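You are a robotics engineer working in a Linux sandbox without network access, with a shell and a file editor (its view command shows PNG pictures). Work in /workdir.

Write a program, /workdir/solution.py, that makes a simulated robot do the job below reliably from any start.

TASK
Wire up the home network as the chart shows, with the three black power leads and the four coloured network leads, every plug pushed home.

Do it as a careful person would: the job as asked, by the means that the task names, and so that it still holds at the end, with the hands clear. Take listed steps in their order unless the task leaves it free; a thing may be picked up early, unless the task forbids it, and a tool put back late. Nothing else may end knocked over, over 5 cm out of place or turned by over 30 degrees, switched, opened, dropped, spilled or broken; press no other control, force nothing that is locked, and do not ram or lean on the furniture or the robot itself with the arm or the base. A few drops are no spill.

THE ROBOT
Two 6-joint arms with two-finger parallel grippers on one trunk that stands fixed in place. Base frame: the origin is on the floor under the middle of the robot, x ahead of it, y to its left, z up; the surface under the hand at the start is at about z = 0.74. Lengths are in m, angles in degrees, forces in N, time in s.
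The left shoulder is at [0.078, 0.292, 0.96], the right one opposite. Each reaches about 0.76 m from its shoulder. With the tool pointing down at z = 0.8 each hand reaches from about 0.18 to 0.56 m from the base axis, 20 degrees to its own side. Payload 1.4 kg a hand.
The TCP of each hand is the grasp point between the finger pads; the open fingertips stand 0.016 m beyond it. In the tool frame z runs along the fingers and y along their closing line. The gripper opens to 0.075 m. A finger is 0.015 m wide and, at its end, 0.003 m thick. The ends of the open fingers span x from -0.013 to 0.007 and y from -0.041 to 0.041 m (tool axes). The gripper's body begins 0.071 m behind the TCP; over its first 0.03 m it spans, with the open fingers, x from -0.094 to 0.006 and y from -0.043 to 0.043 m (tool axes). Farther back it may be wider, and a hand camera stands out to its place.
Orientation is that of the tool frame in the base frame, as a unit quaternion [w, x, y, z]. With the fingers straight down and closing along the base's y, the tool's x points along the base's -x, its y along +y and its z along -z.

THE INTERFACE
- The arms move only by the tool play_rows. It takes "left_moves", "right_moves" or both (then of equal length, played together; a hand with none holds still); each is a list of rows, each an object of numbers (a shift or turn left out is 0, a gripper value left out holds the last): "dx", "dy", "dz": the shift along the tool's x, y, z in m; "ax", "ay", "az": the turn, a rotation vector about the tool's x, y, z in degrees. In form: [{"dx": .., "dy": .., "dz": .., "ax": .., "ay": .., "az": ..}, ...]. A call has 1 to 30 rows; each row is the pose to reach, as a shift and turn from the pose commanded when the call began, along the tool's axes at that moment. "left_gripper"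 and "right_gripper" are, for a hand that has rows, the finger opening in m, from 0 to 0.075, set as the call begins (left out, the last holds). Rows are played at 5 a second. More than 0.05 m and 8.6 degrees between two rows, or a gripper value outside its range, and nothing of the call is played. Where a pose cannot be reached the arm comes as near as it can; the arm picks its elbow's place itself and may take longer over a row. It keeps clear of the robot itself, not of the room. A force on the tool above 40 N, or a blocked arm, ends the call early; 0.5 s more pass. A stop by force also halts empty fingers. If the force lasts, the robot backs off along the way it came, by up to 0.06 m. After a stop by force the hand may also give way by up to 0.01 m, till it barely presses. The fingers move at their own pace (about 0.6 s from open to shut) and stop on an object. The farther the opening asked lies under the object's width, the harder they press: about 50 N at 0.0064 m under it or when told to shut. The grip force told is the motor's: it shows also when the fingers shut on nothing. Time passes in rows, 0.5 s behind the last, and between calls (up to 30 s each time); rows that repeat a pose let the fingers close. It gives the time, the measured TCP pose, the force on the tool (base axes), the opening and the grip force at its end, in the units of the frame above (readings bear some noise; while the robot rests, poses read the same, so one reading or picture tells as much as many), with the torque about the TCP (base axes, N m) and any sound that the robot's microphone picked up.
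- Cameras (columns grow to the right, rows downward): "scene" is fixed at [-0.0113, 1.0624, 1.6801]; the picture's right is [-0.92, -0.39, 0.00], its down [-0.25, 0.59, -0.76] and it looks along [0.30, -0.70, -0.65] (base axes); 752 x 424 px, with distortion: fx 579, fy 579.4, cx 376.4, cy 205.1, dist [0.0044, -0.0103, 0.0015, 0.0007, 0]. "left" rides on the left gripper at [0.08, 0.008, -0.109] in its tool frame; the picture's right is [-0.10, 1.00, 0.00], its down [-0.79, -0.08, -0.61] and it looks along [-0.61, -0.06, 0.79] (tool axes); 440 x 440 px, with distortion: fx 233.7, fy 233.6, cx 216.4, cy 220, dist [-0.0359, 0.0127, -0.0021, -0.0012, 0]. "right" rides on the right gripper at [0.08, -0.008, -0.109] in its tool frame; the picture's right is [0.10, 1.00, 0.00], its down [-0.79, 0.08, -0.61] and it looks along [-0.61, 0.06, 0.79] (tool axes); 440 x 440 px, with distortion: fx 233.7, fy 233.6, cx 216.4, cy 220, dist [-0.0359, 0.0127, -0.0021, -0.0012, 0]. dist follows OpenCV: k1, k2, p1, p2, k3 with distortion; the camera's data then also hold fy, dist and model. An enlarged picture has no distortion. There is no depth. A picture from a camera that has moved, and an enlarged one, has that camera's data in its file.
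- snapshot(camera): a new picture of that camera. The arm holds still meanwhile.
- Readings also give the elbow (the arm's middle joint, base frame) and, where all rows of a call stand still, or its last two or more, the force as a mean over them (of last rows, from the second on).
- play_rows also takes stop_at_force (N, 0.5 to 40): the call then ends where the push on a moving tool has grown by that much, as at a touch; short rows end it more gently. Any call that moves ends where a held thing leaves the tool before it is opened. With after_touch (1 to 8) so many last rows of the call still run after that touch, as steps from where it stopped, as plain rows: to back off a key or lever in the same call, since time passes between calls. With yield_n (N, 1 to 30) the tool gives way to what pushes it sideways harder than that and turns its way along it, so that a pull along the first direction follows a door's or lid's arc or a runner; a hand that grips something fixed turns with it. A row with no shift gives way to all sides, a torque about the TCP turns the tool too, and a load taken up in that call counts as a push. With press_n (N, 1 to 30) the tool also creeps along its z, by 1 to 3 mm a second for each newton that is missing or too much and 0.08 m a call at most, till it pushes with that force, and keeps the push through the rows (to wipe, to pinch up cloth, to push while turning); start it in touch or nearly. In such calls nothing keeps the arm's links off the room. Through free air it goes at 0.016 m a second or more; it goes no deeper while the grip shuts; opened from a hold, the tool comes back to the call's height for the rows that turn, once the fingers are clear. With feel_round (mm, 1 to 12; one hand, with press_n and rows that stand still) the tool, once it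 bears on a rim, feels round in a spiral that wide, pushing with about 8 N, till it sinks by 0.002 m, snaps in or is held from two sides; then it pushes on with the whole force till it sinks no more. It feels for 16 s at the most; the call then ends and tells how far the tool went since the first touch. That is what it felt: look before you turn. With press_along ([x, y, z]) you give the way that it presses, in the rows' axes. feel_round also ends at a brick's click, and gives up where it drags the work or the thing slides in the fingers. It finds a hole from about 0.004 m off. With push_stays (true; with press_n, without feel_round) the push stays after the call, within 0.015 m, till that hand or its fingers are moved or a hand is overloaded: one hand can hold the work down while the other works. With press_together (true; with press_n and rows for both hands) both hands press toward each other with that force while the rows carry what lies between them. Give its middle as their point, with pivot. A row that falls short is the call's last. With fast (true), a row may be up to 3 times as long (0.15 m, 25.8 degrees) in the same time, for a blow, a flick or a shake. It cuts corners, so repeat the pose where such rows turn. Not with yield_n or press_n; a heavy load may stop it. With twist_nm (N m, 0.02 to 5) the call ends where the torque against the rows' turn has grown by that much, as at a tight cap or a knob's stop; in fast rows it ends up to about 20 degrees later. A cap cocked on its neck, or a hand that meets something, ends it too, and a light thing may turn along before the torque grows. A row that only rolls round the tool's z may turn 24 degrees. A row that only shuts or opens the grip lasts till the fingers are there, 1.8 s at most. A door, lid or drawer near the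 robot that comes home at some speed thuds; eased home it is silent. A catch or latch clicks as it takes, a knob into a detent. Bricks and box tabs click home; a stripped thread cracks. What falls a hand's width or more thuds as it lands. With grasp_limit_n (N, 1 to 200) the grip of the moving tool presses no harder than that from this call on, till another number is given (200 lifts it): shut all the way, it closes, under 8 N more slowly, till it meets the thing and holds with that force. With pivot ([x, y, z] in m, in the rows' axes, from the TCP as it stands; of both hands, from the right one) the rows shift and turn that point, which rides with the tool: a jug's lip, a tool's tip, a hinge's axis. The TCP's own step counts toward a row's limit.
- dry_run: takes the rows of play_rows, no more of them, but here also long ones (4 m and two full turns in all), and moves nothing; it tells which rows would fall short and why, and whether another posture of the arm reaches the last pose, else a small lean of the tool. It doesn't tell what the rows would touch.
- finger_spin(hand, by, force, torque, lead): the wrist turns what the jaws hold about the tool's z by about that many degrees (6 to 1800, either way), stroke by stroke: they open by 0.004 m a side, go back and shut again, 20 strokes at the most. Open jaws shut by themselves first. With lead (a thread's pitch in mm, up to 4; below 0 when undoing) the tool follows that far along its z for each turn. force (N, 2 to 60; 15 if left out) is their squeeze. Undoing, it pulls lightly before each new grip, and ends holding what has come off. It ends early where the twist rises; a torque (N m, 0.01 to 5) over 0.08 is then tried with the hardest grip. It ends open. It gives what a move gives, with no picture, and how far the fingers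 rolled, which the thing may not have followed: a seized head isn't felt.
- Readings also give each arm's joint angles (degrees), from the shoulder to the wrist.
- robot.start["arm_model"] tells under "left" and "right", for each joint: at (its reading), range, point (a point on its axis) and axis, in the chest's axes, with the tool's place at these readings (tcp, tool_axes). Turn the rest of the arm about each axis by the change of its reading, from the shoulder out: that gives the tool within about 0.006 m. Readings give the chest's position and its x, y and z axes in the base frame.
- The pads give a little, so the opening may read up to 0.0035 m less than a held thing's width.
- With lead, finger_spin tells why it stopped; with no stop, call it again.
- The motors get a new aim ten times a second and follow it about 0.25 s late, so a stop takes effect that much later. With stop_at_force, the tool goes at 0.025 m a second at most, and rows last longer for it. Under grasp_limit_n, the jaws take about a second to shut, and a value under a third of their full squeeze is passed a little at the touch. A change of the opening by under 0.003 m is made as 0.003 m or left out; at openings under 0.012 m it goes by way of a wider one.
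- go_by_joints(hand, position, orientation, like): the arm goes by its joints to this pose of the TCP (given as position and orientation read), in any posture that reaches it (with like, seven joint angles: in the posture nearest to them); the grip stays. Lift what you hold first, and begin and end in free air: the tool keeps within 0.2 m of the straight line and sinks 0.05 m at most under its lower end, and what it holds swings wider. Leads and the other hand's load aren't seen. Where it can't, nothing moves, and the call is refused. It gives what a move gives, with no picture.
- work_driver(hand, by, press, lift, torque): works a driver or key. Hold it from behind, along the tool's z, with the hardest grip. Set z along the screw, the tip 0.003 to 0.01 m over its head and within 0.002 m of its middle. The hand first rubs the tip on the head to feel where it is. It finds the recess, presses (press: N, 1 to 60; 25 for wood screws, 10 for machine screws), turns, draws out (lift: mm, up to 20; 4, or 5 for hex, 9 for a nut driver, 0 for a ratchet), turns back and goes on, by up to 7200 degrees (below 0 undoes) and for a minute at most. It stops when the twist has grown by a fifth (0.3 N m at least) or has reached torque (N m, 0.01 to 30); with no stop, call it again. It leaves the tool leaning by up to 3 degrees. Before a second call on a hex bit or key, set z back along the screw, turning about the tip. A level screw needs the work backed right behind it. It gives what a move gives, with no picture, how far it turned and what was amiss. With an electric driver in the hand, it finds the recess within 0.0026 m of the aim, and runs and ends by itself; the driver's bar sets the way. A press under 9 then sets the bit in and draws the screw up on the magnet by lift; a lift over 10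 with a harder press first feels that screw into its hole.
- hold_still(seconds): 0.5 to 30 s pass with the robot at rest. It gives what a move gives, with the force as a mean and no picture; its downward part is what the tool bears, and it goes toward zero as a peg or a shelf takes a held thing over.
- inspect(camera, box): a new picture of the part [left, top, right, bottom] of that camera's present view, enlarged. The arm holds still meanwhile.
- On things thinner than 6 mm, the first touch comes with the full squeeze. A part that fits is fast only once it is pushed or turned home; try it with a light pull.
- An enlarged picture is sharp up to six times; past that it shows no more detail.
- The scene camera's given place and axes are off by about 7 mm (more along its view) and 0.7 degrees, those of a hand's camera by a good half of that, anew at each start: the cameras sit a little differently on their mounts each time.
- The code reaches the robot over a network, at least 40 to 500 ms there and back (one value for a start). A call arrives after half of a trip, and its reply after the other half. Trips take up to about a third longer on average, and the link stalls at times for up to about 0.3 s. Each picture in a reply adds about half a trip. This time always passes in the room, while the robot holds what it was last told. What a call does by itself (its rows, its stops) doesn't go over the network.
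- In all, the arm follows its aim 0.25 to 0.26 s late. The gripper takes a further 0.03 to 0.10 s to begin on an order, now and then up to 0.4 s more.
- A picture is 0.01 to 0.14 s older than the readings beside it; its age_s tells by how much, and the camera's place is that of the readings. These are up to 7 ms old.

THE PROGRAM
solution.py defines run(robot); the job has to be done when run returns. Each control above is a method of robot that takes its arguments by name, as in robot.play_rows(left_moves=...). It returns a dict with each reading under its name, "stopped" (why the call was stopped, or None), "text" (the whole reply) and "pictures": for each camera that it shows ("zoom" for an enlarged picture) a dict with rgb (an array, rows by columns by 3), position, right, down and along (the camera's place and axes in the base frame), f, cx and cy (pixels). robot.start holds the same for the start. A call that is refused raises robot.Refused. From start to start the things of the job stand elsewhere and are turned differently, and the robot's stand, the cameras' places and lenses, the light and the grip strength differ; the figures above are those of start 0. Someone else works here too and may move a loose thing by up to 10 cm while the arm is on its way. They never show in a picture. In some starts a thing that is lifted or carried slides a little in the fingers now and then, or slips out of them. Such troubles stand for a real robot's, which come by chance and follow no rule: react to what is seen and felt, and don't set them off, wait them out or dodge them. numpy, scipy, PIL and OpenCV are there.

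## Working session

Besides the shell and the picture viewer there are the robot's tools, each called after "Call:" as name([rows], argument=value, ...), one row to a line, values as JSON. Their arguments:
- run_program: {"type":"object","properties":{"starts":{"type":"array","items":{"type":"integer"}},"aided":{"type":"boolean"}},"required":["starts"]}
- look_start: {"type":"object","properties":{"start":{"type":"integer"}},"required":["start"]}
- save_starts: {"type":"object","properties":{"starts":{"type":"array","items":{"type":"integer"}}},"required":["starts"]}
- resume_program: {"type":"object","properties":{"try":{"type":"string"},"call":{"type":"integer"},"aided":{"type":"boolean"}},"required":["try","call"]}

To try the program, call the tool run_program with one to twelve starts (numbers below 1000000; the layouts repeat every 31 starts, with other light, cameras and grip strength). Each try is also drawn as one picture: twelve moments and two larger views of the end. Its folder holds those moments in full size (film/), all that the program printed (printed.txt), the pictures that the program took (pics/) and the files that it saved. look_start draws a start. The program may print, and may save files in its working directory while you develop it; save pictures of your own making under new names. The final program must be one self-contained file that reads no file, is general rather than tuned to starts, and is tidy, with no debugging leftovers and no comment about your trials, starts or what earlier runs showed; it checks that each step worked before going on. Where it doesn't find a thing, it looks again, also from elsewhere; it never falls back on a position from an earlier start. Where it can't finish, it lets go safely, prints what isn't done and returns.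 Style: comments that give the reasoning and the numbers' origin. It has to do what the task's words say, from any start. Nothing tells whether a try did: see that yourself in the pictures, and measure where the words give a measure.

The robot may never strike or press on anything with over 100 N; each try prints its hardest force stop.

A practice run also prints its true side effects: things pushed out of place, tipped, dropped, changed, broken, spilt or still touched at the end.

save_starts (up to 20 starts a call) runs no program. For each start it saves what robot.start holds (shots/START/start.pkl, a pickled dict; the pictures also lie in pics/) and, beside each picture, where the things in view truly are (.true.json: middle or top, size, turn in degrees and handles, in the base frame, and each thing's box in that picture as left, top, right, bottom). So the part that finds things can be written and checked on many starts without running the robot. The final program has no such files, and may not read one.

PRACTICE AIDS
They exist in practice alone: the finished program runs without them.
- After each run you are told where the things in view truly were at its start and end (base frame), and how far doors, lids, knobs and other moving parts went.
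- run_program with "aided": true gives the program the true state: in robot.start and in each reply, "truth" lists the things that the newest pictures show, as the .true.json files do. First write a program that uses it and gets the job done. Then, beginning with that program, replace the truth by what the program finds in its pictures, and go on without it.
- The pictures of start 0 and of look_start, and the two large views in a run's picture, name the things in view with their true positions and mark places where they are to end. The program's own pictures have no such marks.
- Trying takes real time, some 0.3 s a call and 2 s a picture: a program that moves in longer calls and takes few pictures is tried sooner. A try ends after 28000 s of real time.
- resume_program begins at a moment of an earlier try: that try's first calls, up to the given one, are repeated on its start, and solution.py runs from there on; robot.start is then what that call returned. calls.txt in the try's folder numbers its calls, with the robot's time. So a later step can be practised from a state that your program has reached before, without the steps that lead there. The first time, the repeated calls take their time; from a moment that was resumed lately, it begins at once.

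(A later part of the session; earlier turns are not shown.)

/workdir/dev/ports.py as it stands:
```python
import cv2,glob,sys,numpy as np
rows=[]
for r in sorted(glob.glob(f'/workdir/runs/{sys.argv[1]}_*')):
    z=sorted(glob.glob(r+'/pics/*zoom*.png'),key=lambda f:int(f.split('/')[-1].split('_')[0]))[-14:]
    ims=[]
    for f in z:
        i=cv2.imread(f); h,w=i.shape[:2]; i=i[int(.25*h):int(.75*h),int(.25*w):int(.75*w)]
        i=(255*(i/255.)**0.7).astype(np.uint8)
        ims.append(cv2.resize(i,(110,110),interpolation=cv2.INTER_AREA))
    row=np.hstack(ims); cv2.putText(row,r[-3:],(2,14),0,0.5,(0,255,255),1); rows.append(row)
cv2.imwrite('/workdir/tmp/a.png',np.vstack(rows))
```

Call:
run_program(starts=[225,226,227,228,229,230,235,243,249,254,257,274])

```text
start 225: the program ran to its end; ended at 1267 s after 1017 calls; force stops 0; side effects: none; picture: runs/061_start225/film.png
truly, at the start (base frame, m): network lead middle [0.376, 0.281, 0.743]; network plug middle [0.48, 0.315, 0.746], turned -87.0 degrees; network plug middle [0.479, 0.254, 0.746], turned -88.0 degrees; power lead middle [0.362, 0.185, 0.743]; power plug middle [0.465, 0.197, 0.746], turned -96.0 degrees; power plug middle [0.465, 0.153, 0.746], turned -98.0 degrees; power lead middle [0.404, 0.118, 0.743]; power plug middle [0.512, 0.117, 0.746], turned -106.0 degrees; power plug middle [0.496, 0.066, 0.746], turned -106.0 degrees; network lead middle [0.377, -0.03, 0.744]; network plug middle [0.477, 0.012, 0.746], turned -82.0 degrees; network plug middle [0.485, -0.042, 0.746], turned -81.0 degrees; power lead middle [0.338, -0.078, 0.744]; power plug middle [0.438, -0.1, 0.746], turned -117.0 degrees; power plug middle [0.426, -0.14, 0.746], turned -112.0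 degrees; network lead middle [0.377, -0.209, 0.743]
truly, at the end (base frame, m): network lead middle [0.448, 0.22, 0.77]; network plug middle [0.545, 0.292, 0.785], turned -90.0 degrees; network plug middle [0.547, 0.151, 0.785], turned -90.0 degrees; power lead middle [0.466, 0.132, 0.773]; power plug middle [0.545, 0.252, 0.785], turned -90.0 degrees; power plug middle [0.545, 0.014, 0.785], turned -90.0 degrees; power lead middle [0.46, 0.084, 0.769]; power plug middle [0.545, 0.191, 0.785], turned -89.0 degrees; power plug middle [0.545, -0.024, 0.785], turned -91.0 degrees; network lead middle [0.463, -0.045, 0.77]; network plug middle [0.547, 0.069, 0.785], turned -89.0 degrees; network plug middle [0.546, -0.157, 0.785], turned -91.0 degrees; power lead middle [0.446, -0.083, 0.762]; power plug middle [0.545, -0.062, 0.785], turned -91.0 degrees; power plug middle [0.545, -0.119, 0.785], turned -90.0 degrees; network lead middle [0.449, -0.264, 0.766]
All seven leads are plugged in as the chart shows.

start 226: the program ran to its end; ended at 1614 s after 1186 calls; force stops 0; side effects: none; picture: runs/061_start226/film.png
truly, at the start (base frame, m): network lead middle [0.361, 0.282, 0.743]; network plug middle [0.452, 0.336, 0.746], turned -72.0 degrees; network plug middle [0.468, 0.289, 0.746], turned -73.0 degrees; power lead middle [0.404, 0.19, 0.743]; power plug middle [0.509, 0.207, 0.746], turned -91.0 degrees; power plug middle [0.505, 0.153, 0.746], turned -98.0 degrees; power lead middle [0.41, 0.05, 0.743]; power plug middle [0.501, 0.107, 0.746], turned -71.0 degrees; power plug middle [0.517, 0.055, 0.746], turned -74.0 degrees; network lead middle [0.354, -0.031, 0.744]; network plug middle [0.458, -0.033, 0.746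], turned 96.0 degrees; network plug middle [0.441, -0.075, 0.748], turned 55.0 degrees; power lead middle [0.403, -0.176, 0.743]; power plug middle [0.5, -0.132, 0.746], turned -80.0 degrees; power plug middle [0.509, -0.186, 0.746], turned -80.0 degrees; network lead middle [0.298, -0.215, 0.747]
truly, at the end (base frame, m): network lead middle [0.448, 0.22, 0.771]; network plug middle [0.547, 0.292, 0.785], turned -90.0 degrees; network plug middle [0.546, 0.151, 0.785], turned -91.0 degrees; power lead middle [0.465, 0.132, 0.775]; power plug middle [0.545, 0.252, 0.785], turned -90.0 degrees; power plug middle [0.545, 0.014, 0.785], turned -90.0 degrees; power lead middle [0.46, 0.083, 0.771]; power plug middle [0.545, 0.191, 0.785], turned -90.0 degrees; power plug middle [0.545, -0.024, 0.785], turned -90.0 degrees; network lead middle [0.462, -0.045, 0.772]; network plug middle [0.547, 0.069, 0.785], turned -90.0 degrees; network plug middle [0.546, -0.157, 0.785], turned -92.0 degrees; power lead middle [0.445, -0.089, 0.764]; power plug middle [0.545, -0.062, 0.785], turned -90.0 degrees; power plug middle [0.545, -0.119, 0.785], turned -90.0 degrees; network lead middle [0.447, -0.265, 0.774]
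Looking afresh: a blue plug isn't where it was seen
All seven leads are plugged in as the chart shows.

start 227: the program ran to its end; ended at 1949 s after 1094 calls; force stops 0; side effects: none; picture: runs/061_start227/film.png
truly, at the start (base frame, m): network lead middle [0.294, 0.309, 0.745]; network plug middle [0.395, 0.348, 0.746], turned -83.0 degrees; network plug middle [0.399, 0.292, 0.746], turned -84.0 degrees; power lead middle [0.345, 0.262, 0.743]; power plug middle [0.451, 0.254, 0.746], turned -109.0 degrees; power plug middle [0.433, 0.203, 0.746], turned -109.0 degrees; power lead middle [0.354, 0.097, 0.743]; power plug middle [0.46, 0.129, 0.746], turned -88.0 degrees; power plug middle [0.454, 0.074, 0.746], turned -83.0 degrees; network lead middle [0.296, 0.049, 0.745]; network plug middle [0.398, 0.085, 0.746], turned -86.0 degrees; network plug middle [0.402, 0.031, 0.746], turned -85.0 degrees; power lead middle [0.327, -0.091, 0.743]; power plug middle [0.408, -0.022, 0.746], turned -64.0 degrees; power plug middle [0.432, -0.07, 0.746], turned -64.0 degrees; network lead middle [0.346, -0.208, 0.743]
truly, at the end (base frame, m): network plug middle [0.496, 0.342, 0.785], turned -90.0 degrees; power lead middle [0.416, 0.183, 0.774]; power plug middle [0.495, 0.302, 0.785], turned -90.0 degrees; power plug middle [0.495, 0.064, 0.785], turned -91.0 degrees; power lead middle [0.41, 0.134, 0.77]; power plug middle [0.495, 0.026, 0.785], turned -91.0 degrees; network lead middle [0.412, 0.006, 0.772]; network plug middle [0.496, 0.119, 0.785], turned -89.0 degrees; network plug middle [0.496, -0.107, 0.785], turned -92.0 degrees; power lead middle [0.395, -0.039, 0.764]; power plug middle [0.495, -0.012, 0.785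], turned -90.0 degrees; power plug middle [0.495, -0.069, 0.785], turned -89.0 degrees; network lead middle [0.399, -0.213, 0.766]; network plug middle [0.497, -0.145, 0.785], turned -90.0 degrees; network plug middle [0.496, -0.284, 0.785], turned -90.0 degrees; network lead middle [0.394, -0.211, 0.769]
Looking afresh: the fingers didn't shut on the cable
Looking afresh: the fingers didn't shut on the cable
Looking afresh: a black plug isn't where it was seen
All seven leads are plugged in as the chart shows.

start 228: the program ran to its end; ended at 1469 s after 990 calls; force stops 0; side effects: none; picture: runs/061_start228/film.png
truly, at the start (base frame, m): network lead middle [0.37, 0.374, 0.743]; network plug middle [0.474, 0.344, 0.746], turned -121.0 degrees; network plug middle [0.446, 0.298, 0.746], turned -121.0 degrees; power lead middle [0.348, 0.159, 0.744]; power plug middle [0.438, 0.216, 0.746], turned -73.0 degrees; power plug middle [0.455, 0.165, 0.746], turned -72.0 degrees; power lead middle [0.317, 0.114, 0.743]; power plug middle [0.422, 0.118, 0.746], turned -105.0 degrees; power plug middle [0.413, 0.064, 0.746], turned -103.0 degrees; network lead middle [0.314, -0.045, 0.743]; network plug middle [0.415, 0.002, 0.746], turned -76.0 degrees; network plug middle [0.418, -0.054, 0.746], turned -79.0 degrees; power lead middle [0.348, -0.126, 0.743]; power plug middle [0.454, -0.116, 0.746], turned -94.0 degrees; power plug middle [0.447, -0.167, 0.746], turned -101.0 degrees; network lead middle [0.355, -0.244, 0.743]
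truly, at the end (base frame, m): network lead middle [0.399, 0.22, 0.77]; network plug middle [0.497, 0.292, 0.785], turned -90.0 degrees; network plug middle [0.496, 0.151, 0.785], turned -90.0 degrees; power lead middle [0.418, 0.131, 0.773]; power plug middle [0.495, 0.252, 0.785], turned -90.0 degrees; power plug middle [0.495, 0.014, 0.785], turned 122.0 degrees; power lead middle [0.411, 0.085, 0.769]; power plug middle [0.495, 0.191, 0.785], turned -90.0 degrees; power plug middle [0.495, -0.024, 0.785], turned -91.0 degrees; network lead middle [0.412, -0.045, 0.772]; network plug middle [0.496, 0.069, 0.785], turned -89.0 degrees; network plug middle [0.496, -0.157, 0.785], turned -90.0 degrees; power lead middle [0.395, -0.089, 0.763]; power plug middle [0.495, -0.062, 0.785], turned -90.0 degrees; power plug middle [0.495, -0.119, 0.785], turned -90.0 degrees; network lead middle [0.402, -0.248, 0.767]
All seven leads are plugged in as the chart shows.

start 229: the program ran to its end; ended at 1369 s after 979 calls; force stops 0; side effects: none; picture: runs/061_start229/film.png
truly, at the start (base frame, m): network lead middle [0.287, 0.332, 0.743]; network plug middle [0.395, 0.322, 0.746], turned -110.0 degrees; network plug middle [0.377, 0.271, 0.746], turned -110.0 degrees; power lead middle [0.297, 0.149, 0.743]; power plug middle [0.404, 0.144, 0.746], turned -107.0 degrees; power plug middle [0.388, 0.093, 0.746], turned -107.0 degrees; power lead middle [0.36, 0.072, 0.743]; power plug middle [0.454, 0.099, 0.746], turned -78.0 degrees; power plug middle [0.465, 0.046, 0.746], turned -78.0 degrees; network lead middle [0.356, -0.05, 0.743]; network plug middle [0.459, -0.014, 0.746], turned -83.0 degrees; network plug middle [0.46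, -0.066, 0.746], turned -84.0 degrees; power lead middle [0.325, -0.116, 0.743]; power plug middle [0.426, -0.118, 0.746], turned -108.0 degrees; power plug middle [0.422, -0.167, 0.746], turned -108.0 degrees; network lead middle [0.341, -0.199, 0.743]
truly, at the end (base frame, m): network plug middle [0.497, 0.292, 0.785], turned -90.0 degrees; power lead middle [0.415, 0.132, 0.774]; power plug middle [0.495, 0.252, 0.785], turned -89.0 degrees; power plug middle [0.495, 0.014, 0.785], turned -90.0 degrees; power lead middle [0.412, 0.09, 0.771]; power plug middle [0.495, 0.191, 0.785], turned -90.0 degrees; power plug middle [0.495, -0.024, 0.785], turned -90.0 degrees; network lead middle [0.412, -0.045, 0.772]; network plug middle [0.496, 0.068, 0.785], turned -89.0 degrees; network plug middle [0.496, -0.157, 0.785], turned -91.0 degrees; power lead middle [0.395, -0.089, 0.764]; power plug middle [0.495, -0.062, 0.785], turned -90.0 degrees; power plug middle [0.495, -0.119, 0.785], turned -90.0 degrees; network lead middle [0.399, -0.264, 0.766]; network plug middle [0.496, -0.195, 0.785], turned -90.0 degrees; network plug middle [0.496, -0.334, 0.785], turned -89.0 degrees
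All seven leads are plugged in as the chart shows.

start 230: the program ran to its end; ended at 1272 s after 938 calls; force stops 0; side effects: none; picture: runs/061_start230/film.png
truly, at the start (base frame, m): network lead middle [0.366, 0.389, 0.743]; network plug middle [0.469, 0.421, 0.746], turned -87.0 degrees; network plug middle [0.471, 0.367, 0.746], turned -87.0 degrees; power lead middle [0.344, 0.194, 0.743]; power plug middle [0.418, 0.271, 0.746], turned -59.0 degrees; power plug middle [0.446, 0.225, 0.746], turned -59.0 degrees; power lead middle [0.34, 0.097, 0.743]; power plug middle [0.426, 0.161, 0.746], turned -68.0 degrees; power plug middle [0.446, 0.111, 0.746], turned -70.0 degrees; network lead middle [0.336, 0.04, 0.745]; network plug middle [0.444, 0.052, 0.746], turned -96.0 degrees; network plug middle [0.435, 0.012, 0.746], turned -90.0 degrees; power lead middle [0.334, -0.036, 0.743]; power plug middle [0.44, -0.021, 0.746], turned -96.0 degrees; power plug middle [0.434, -0.074, 0.746], turned -96.0 degrees; network lead middle [0.286, -0.186, 0.743]
truly, at the end (base frame, m): network lead middle [0.398, 0.271, 0.77]; network plug middle [0.496, 0.342, 0.785], turned -90.0 degrees; network plug middle [0.496, 0.201, 0.785], turned -91.0 degrees; power lead middle [0.416, 0.183, 0.773]; power plug middle [0.495, 0.302, 0.785], turned -90.0 degrees; power plug middle [0.495, 0.064, 0.785], turned -90.0 degrees; power lead middle [0.41, 0.133, 0.77]; power plug middle [0.495, 0.241, 0.785], turned -90.0 degrees; power plug middle [0.495, 0.026, 0.785], turned -90.0 degrees; network lead middle [0.412, 0.005, 0.772]; network plug middle [0.496, 0.119, 0.785], turned -89.0 degrees; network plug middle [0.497, -0.107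, 0.785], turned -90.0 degrees; power lead middle [0.395, -0.039, 0.764]; power plug middle [0.495, -0.012, 0.785], turned -90.0 degrees; power plug middle [0.495, -0.069, 0.785], turned -89.0 degrees; network lead middle [0.398, -0.214, 0.769]
All seven leads are plugged in as the chart shows.

start 235: the program ran to its end; ended at 1582 s after 1151 calls; force stops 0; side effects: none; picture: runs/061_start235/film.png
truly, at the start (base frame, m): network lead middle [0.321, 0.236, 0.743]; network plug middle [0.422, 0.273, 0.746], turned -85.0 degrees; network plug middle [0.428, 0.219, 0.746], turned -85.0 degrees; power lead middle [0.319, 0.142, 0.743]; power plug middle [0.425, 0.158, 0.746], turned -96.0 degrees; power plug middle [0.419, 0.105, 0.746], turned -96.0 degrees; power lead middle [0.354, 0.016, 0.743]; power plug middle [0.458, 0.044, 0.746], turned -90.0 degrees; power plug middle [0.458, -0.011, 0.746], turned -90.0 degrees; network lead middle [0.295, 0.001, 0.745]; network plug middle [0.399, 0.033, 0.746], turned -87.0 degrees; network plug middle [0.4, -0.021, 0.746], turned -87.0 degrees; power lead middle [0.266, -0.127, 0.743]; power plug middle [0.353, -0.066, 0.746], turned -70.0 degrees; power plug middle [0.372, -0.117, 0.746], turned -70.0 degrees; network lead middle [0.273, -0.302, 0.743]
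truly, at the end (base frame, m): network lead middle [0.399, 0.17, 0.77]; network plug middle [0.497, 0.242, 0.785], turned -90.0 degrees; network plug middle [0.497, 0.101, 0.785], turned -90.0 degrees; power lead middle [0.416, 0.082, 0.773]; power plug middle [0.495, 0.202, 0.785], turned -90.0 degrees; power plug middle [0.495, -0.036, 0.785], turned -91.0 degrees; power lead middle [0.422, 0.022, 0.761]; power plug middle [0.495, 0.141, 0.785], turned -90.0 degrees; power plug middle [0.495, -0.074, 0.785], turned -90.0 degrees; network lead middle [0.413, -0.094, 0.772]; network plug middle [0.496, 0.019, 0.785], turned -89.0 degrees; network plug middle [0.496, -0.207, 0.785], turned -90.0 degrees; power lead middle [0.395, -0.144, 0.764]; power plug middle [0.495, -0.112, 0.785], turned -90.0 degrees; power plug middle [0.495, -0.169, 0.785], turned -89.0 degrees; network lead middle [0.398, -0.313, 0.768]
All seven leads are plugged in as the chart shows.

start 243: the program ran to its end; ended at 1637 s after 1060 calls; force stops 0; side effects: none; picture: runs/061_start243/film.png
truly, at the start (base frame, m): network lead middle [0.25, 0.21, 0.743]; network plug middle [0.353, 0.242, 0.746], turned -88.0 degrees; network plug middle [0.356, 0.188, 0.746], turned -88.0 degrees; power lead middle [0.344, 0.246, 0.746]; power plug middle [0.446, 0.254, 0.746], turned -117.0 degrees; power plug middle [0.421, 0.206, 0.746], turned -117.0 degrees; power lead middle [0.315, 0.117, 0.743]; power plug middle [0.41, 0.166, 0.746], turned -77.0 degrees; power plug middle [0.422, 0.113, 0.746], turned -77.0 degrees; network lead middle [0.328, 0.008, 0.743]; network plug middle [0.433, 0.034, 0.746], turned -90.0 degrees; network plug middle [0.433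, -0.02, 0.746], turned -90.0 degrees; power lead middle [0.308, -0.081, 0.743]; power plug middle [0.411, -0.05, 0.746], turned -88.0 degrees; power plug middle [0.413, -0.104, 0.746], turned -88.0 degrees; network lead middle [0.315, -0.158, 0.743]
truly, at the end (base frame, m): network lead middle [0.398, 0.27, 0.771]; network plug middle [0.497, 0.342, 0.785], turned -90.0 degrees; network plug middle [0.497, 0.201, 0.785], turned -90.0 degrees; power lead middle [0.425, 0.179, 0.783]; power plug middle [0.495, 0.302, 0.785], turned -90.0 degrees; power plug middle [0.495, 0.064, 0.785], turned 102.0 degrees; power lead middle [0.41, 0.133, 0.771]; power plug middle [0.495, 0.241, 0.785], turned -90.0 degrees; power plug middle [0.495, 0.026, 0.785], turned -90.0 degrees; network lead middle [0.412, 0.005, 0.773]; network plug middle [0.496, 0.119, 0.785], turned -89.0 degrees; network plug middle [0.496, -0.107, 0.785], turned -91.0 degrees; power lead middle [0.395, -0.038, 0.764]; power plug middle [0.495, -0.012, 0.785], turned -90.0 degrees; power plug middle [0.495, -0.069, 0.785], turned -90.0 degrees; network lead middle [0.399, -0.213, 0.765]
Looking afresh: the fingers didn't shut on the cable
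All seven leads are plugged in as the chart shows.

start 249: the program ran to its end; ended at 1486 s after 1092 calls; force stops 0; side effects: none; picture: runs/061_start249/film.png
truly, at the start (base frame, m): network lead middle [0.321, 0.352, 0.743]; network plug middle [0.395, 0.428, 0.746], turned -59.0 degrees; network plug middle [0.425, 0.383, 0.746], turned -60.0 degrees; power lead middle [0.307, 0.27, 0.743]; power plug middle [0.413, 0.281, 0.746], turned -94.0 degrees; power plug middle [0.405, 0.229, 0.746], turned -100.0 degrees; power lead middle [0.359, 0.193, 0.743]; power plug middle [0.465, 0.203, 0.746], turned -99.0 degrees; power plug middle [0.457, 0.15, 0.746], turned -99.0 degrees; network lead middle [0.298, 0.162, 0.745]; network plug middle [0.405, 0.186, 0.746], turned -91.0 degrees; network plug middle [0.4, 0.132, 0.746], turned -92.0 degrees; power lead middle [0.333, 0.029, 0.743]; power plug middle [0.439, 0.013, 0.746], turned -113.0 degrees; power plug middle [0.418, -0.037, 0.746], turned -113.0 degrees; network lead middle [0.278, -0.192, 0.743]
truly, at the end (base frame, m): network lead middle [0.398, 0.321, 0.771]; network plug middle [0.496, 0.392, 0.785], turned -90.0 degrees; network plug middle [0.496, 0.251, 0.785], turned -90.0 degrees; power lead middle [0.416, 0.233, 0.773]; power plug middle [0.495, 0.352, 0.785], turned -90.0 degrees; power plug middle [0.495, 0.114, 0.785], turned -91.0 degrees; power lead middle [0.43, 0.171, 0.761]; power plug middle [0.495, 0.291, 0.785], turned -90.0 degrees; power plug middle [0.495, 0.076, 0.785], turned -90.0 degrees; network lead middle [0.412, 0.056, 0.772]; network plug middle [0.496, 0.169, 0.785], turned -89.0 degrees; network plug middle [0.496, -0.057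, 0.785], turned -91.0 degrees; power lead middle [0.395, 0.012, 0.763]; power plug middle [0.495, 0.038, 0.785], turned -90.0 degrees; power plug middle [0.495, -0.019, 0.785], turned -90.0 degrees; network lead middle [0.399, -0.163, 0.766]
Looking afresh: a black plug isn't where it was seen
All seven leads are plugged in as the chart shows.

start 254: the program ran to its end; ended at 1323 s after 1009 calls; force stops 0; side effects: none; picture: runs/061_start254/film.png
truly, at the start (base frame, m): network lead middle [0.405, 0.26, 0.763]; network plug middle [0.488, 0.324, 0.75], turned -142.0 degrees; network plug middle [0.506, 0.275, 0.748], turned 12.0 degrees; power lead middle [0.402, 0.29, 0.746]; power plug middle [0.491, 0.228, 0.747], turned -138.0 degrees; power plug middle [0.447, 0.194, 0.746], turned -138.0 degrees; power lead middle [0.383, 0.04, 0.743]; power plug middle [0.453, 0.119, 0.746], turned -55.0 degrees; power plug middle [0.485, 0.075, 0.746], turned -55.0 degrees; network lead middle [0.398, -0.008, 0.754]; network plug middle [0.503, 0.017, 0.746], turned -106.0 degrees; network plug middle [0.488, -0.035, 0.746], turned -106.0 degrees; power lead middle [0.306, -0.045, 0.743]; power plug middle [0.408, -0.014, 0.746], turned -85.0 degrees; power plug middle [0.411, -0.068, 0.746], turned -89.0 degrees; network lead middle [0.397, -0.266, 0.743]
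truly, at the end (base frame, m): network lead middle [0.451, 0.217, 0.789]; network plug middle [0.546, 0.151, 0.785], turned -90.0 degrees; power lead middle [0.465, 0.134, 0.777]; power plug middle [0.545, 0.014, 0.785], turned 89.0 degrees; power lead middle [0.459, 0.084, 0.774]; power plug middle [0.545, -0.024, 0.785], turned -91.0 degrees; network lead middle [0.466, -0.048, 0.779]; network plug middle [0.546, 0.069, 0.785], turned -89.0 degrees; network plug middle [0.546, -0.157, 0.785], turned -91.0 degrees; power lead middle [0.445, -0.094, 0.764]; power plug middle [0.545, -0.062, 0.785], turned -90.0 degrees; power plug middle [0.545, -0.119, 0.785], turned -89.0 degrees; network lead middle [0.448, -0.264, 0.767]; network plug middle [0.546, -0.195, 0.785], turned -89.0 degrees; network plug middle [0.546, -0.334, 0.785], turned -90.0 degrees; network lead middle [0.444, -0.262, 0.768]
All seven leads are plugged in as the chart shows.

start 257: the program ran to its end; ended at 1787 s after 1263 calls; force stops 0; side effects: none; picture: runs/061_start257/film.png
truly, at the start (base frame, m): network lead middle [0.361, 0.282, 0.743]; network plug middle [0.452, 0.336, 0.746], turned -72.0 degrees; network plug middle [0.468, 0.289, 0.746], turned -73.0 degrees; power lead middle [0.404, 0.19, 0.743]; power plug middle [0.509, 0.207, 0.746], turned -91.0 degrees; power plug middle [0.505, 0.153, 0.746], turned -98.0 degrees; power lead middle [0.41, 0.05, 0.743]; power plug middle [0.501, 0.107, 0.746], turned -71.0 degrees; power plug middle [0.517, 0.055, 0.746], turned -74.0 degrees; network lead middle [0.354, -0.031, 0.744]; network plug middle [0.458, -0.033, 0.746], turned 96.0 degrees; network plug middle [0.441, -0.075, 0.748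], turned 55.0 degrees; power lead middle [0.403, -0.176, 0.743]; power plug middle [0.5, -0.132, 0.746], turned -80.0 degrees; power plug middle [0.509, -0.186, 0.746], turned -80.0 degrees; network lead middle [0.298, -0.215, 0.747]
truly, at the end (base frame, m): network lead middle [0.448, 0.22, 0.772]; network plug middle [0.547, 0.292, 0.785], turned -90.0 degrees; network plug middle [0.546, 0.151, 0.785], turned -90.0 degrees; power lead middle [0.466, 0.132, 0.773]; power plug middle [0.545, 0.252, 0.785], turned -90.0 degrees; power plug middle [0.545, 0.014, 0.785], turned -91.0 degrees; power lead middle [0.46, 0.083, 0.77]; power plug middle [0.545, 0.191, 0.785], turned -89.0 degrees; power plug middle [0.545, -0.024, 0.785], turned -90.0 degrees; network lead middle [0.462, -0.046, 0.772]; network plug middle [0.546, 0.068, 0.785], turned -89.0 degrees; network plug middle [0.546, -0.157, 0.785], turned -91.0 degrees; power lead middle [0.445, -0.09, 0.763]; power plug middle [0.545, -0.062, 0.785], turned -90.0 degrees; power plug middle [0.545, -0.119, 0.785], turned -89.0 degrees; network lead middle [0.448, -0.263, 0.77]
Looking afresh: stopped in row 4 (right hand): the held thing left the tool
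All seven leads are plugged in as the chart shows.

start 274: the program ran to its end; ended at 1416 s after 1003 calls; force stops 0; side effects: none; picture: runs/061_start274/film.png
truly, at the start (base frame, m): network lead middle [0.25, 0.21, 0.743]; network plug middle [0.353, 0.242, 0.746], turned -88.0 degrees; network plug middle [0.356, 0.188, 0.746], turned -88.0 degrees; power lead middle [0.344, 0.246, 0.746]; power plug middle [0.446, 0.254, 0.746], turned -117.0 degrees; power plug middle [0.421, 0.206, 0.746], turned -117.0 degrees; power lead middle [0.315, 0.117, 0.743]; power plug middle [0.41, 0.166, 0.746], turned -77.0 degrees; power plug middle [0.422, 0.113, 0.746], turned -77.0 degrees; network lead middle [0.328, 0.008, 0.743]; network plug middle [0.433, 0.034, 0.746], turned -90.0 degrees; network plug middle [0.433, -0.02, 0.746], turned -90.0 degrees; power lead middle [0.308, -0.081, 0.743]; power plug middle [0.411, -0.05, 0.746], turned -88.0 degrees; power plug middle [0.413, -0.104, 0.746], turned -88.0 degrees; network lead middle [0.315, -0.157, 0.743]
truly, at the end (base frame, m): network lead middle [0.398, 0.27, 0.771]; network plug middle [0.496, 0.342, 0.785], turned -90.0 degrees; network plug middle [0.496, 0.201, 0.785], turned -90.0 degrees; power lead middle [0.422, 0.178, 0.781]; power plug middle [0.495, 0.302, 0.785], turned -90.0 degrees; power plug middle [0.495, 0.064, 0.785], turned -91.0 degrees; power lead middle [0.41, 0.133, 0.771]; power plug middle [0.495, 0.241, 0.785], turned -90.0 degrees; power plug middle [0.495, 0.026, 0.785], turned -90.0 degrees; network lead middle [0.412, 0.005, 0.773]; network plug middle [0.496, 0.119, 0.785], turned -89.0 degrees; network plug middle [0.496, -0.107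, 0.785], turned -91.0 degrees; power lead middle [0.395, -0.039, 0.764]; power plug middle [0.494, -0.012, 0.785], turned -89.0 degrees; power plug middle [0.495, -0.069, 0.785], turned -89.0 degrees; network lead middle [0.399, -0.213, 0.767]
Looking afresh: the fingers didn't shut on the plug's sides
All seven leads are plugged in as the chart shows.
```

```bash
cd /workdir; python dev/ports.py 061; cmp solution.py final.py && echo same
```

```text
same
```

View /workdir/tmp/a.png

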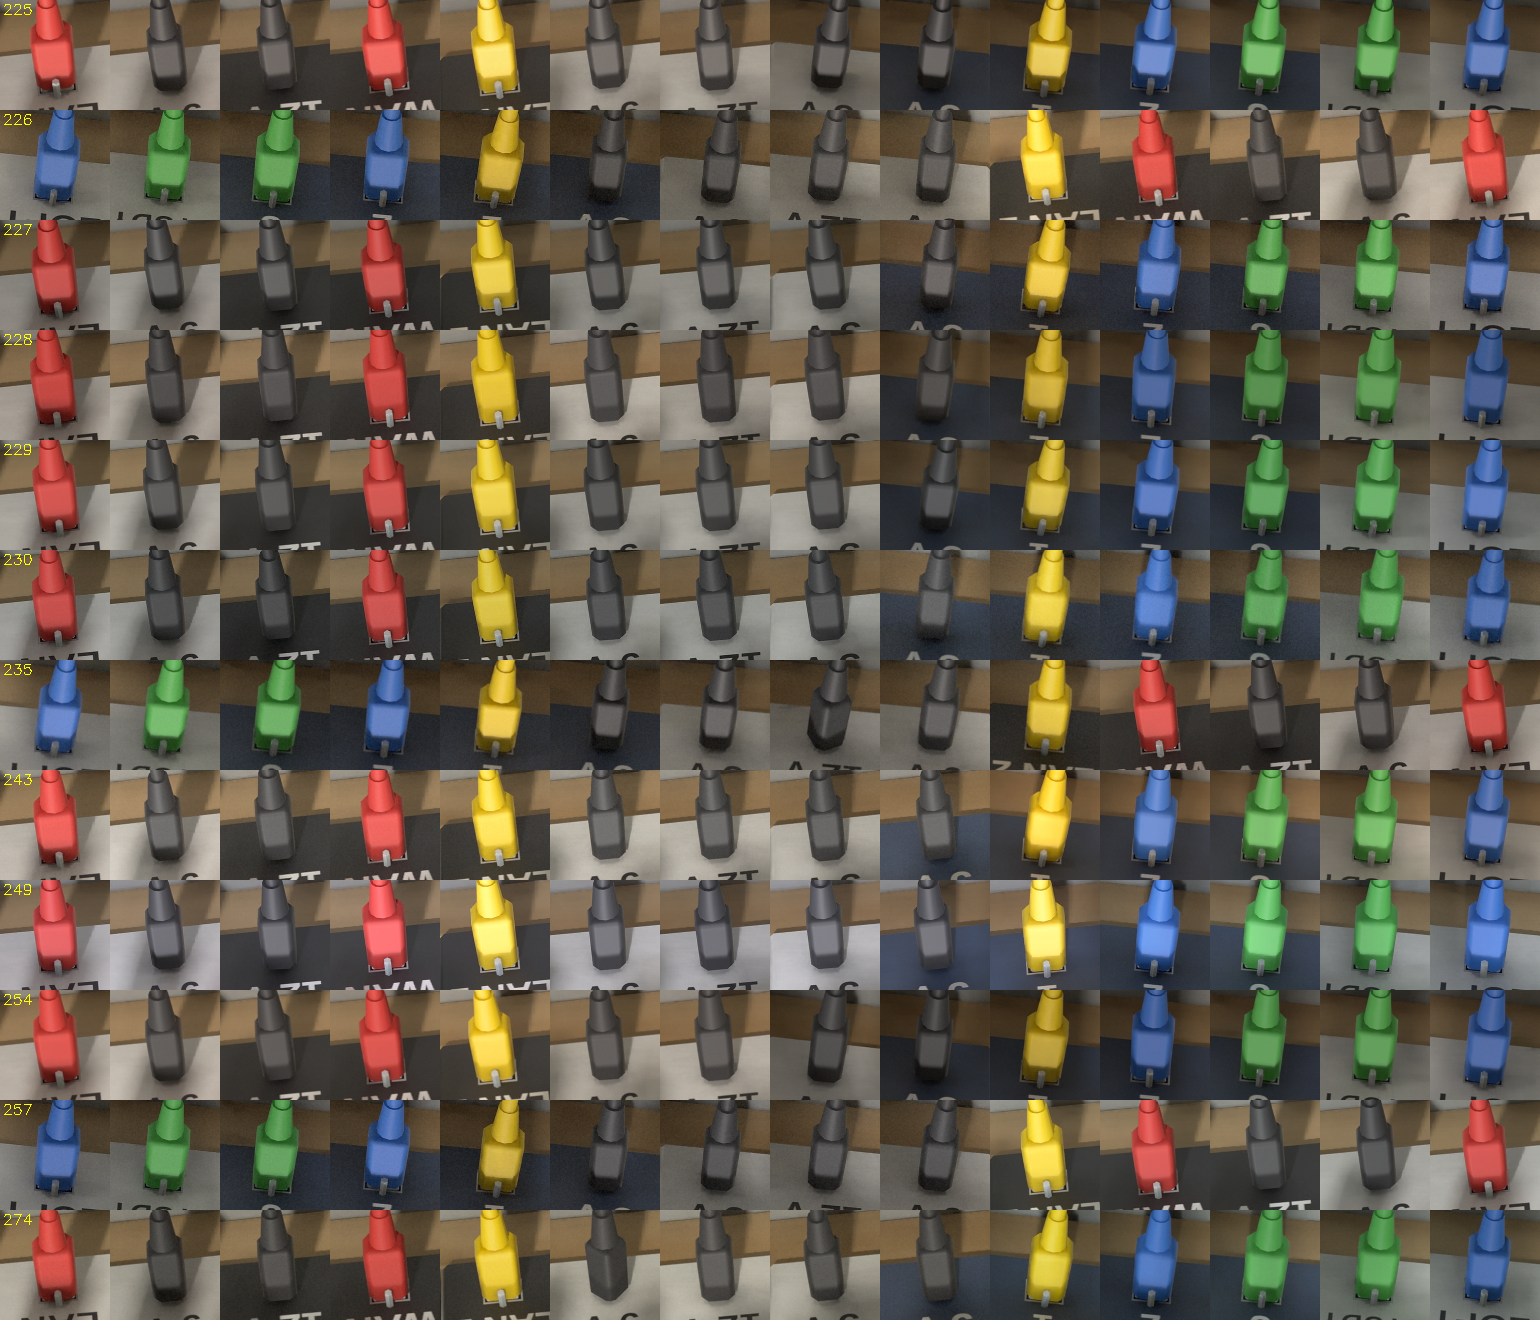

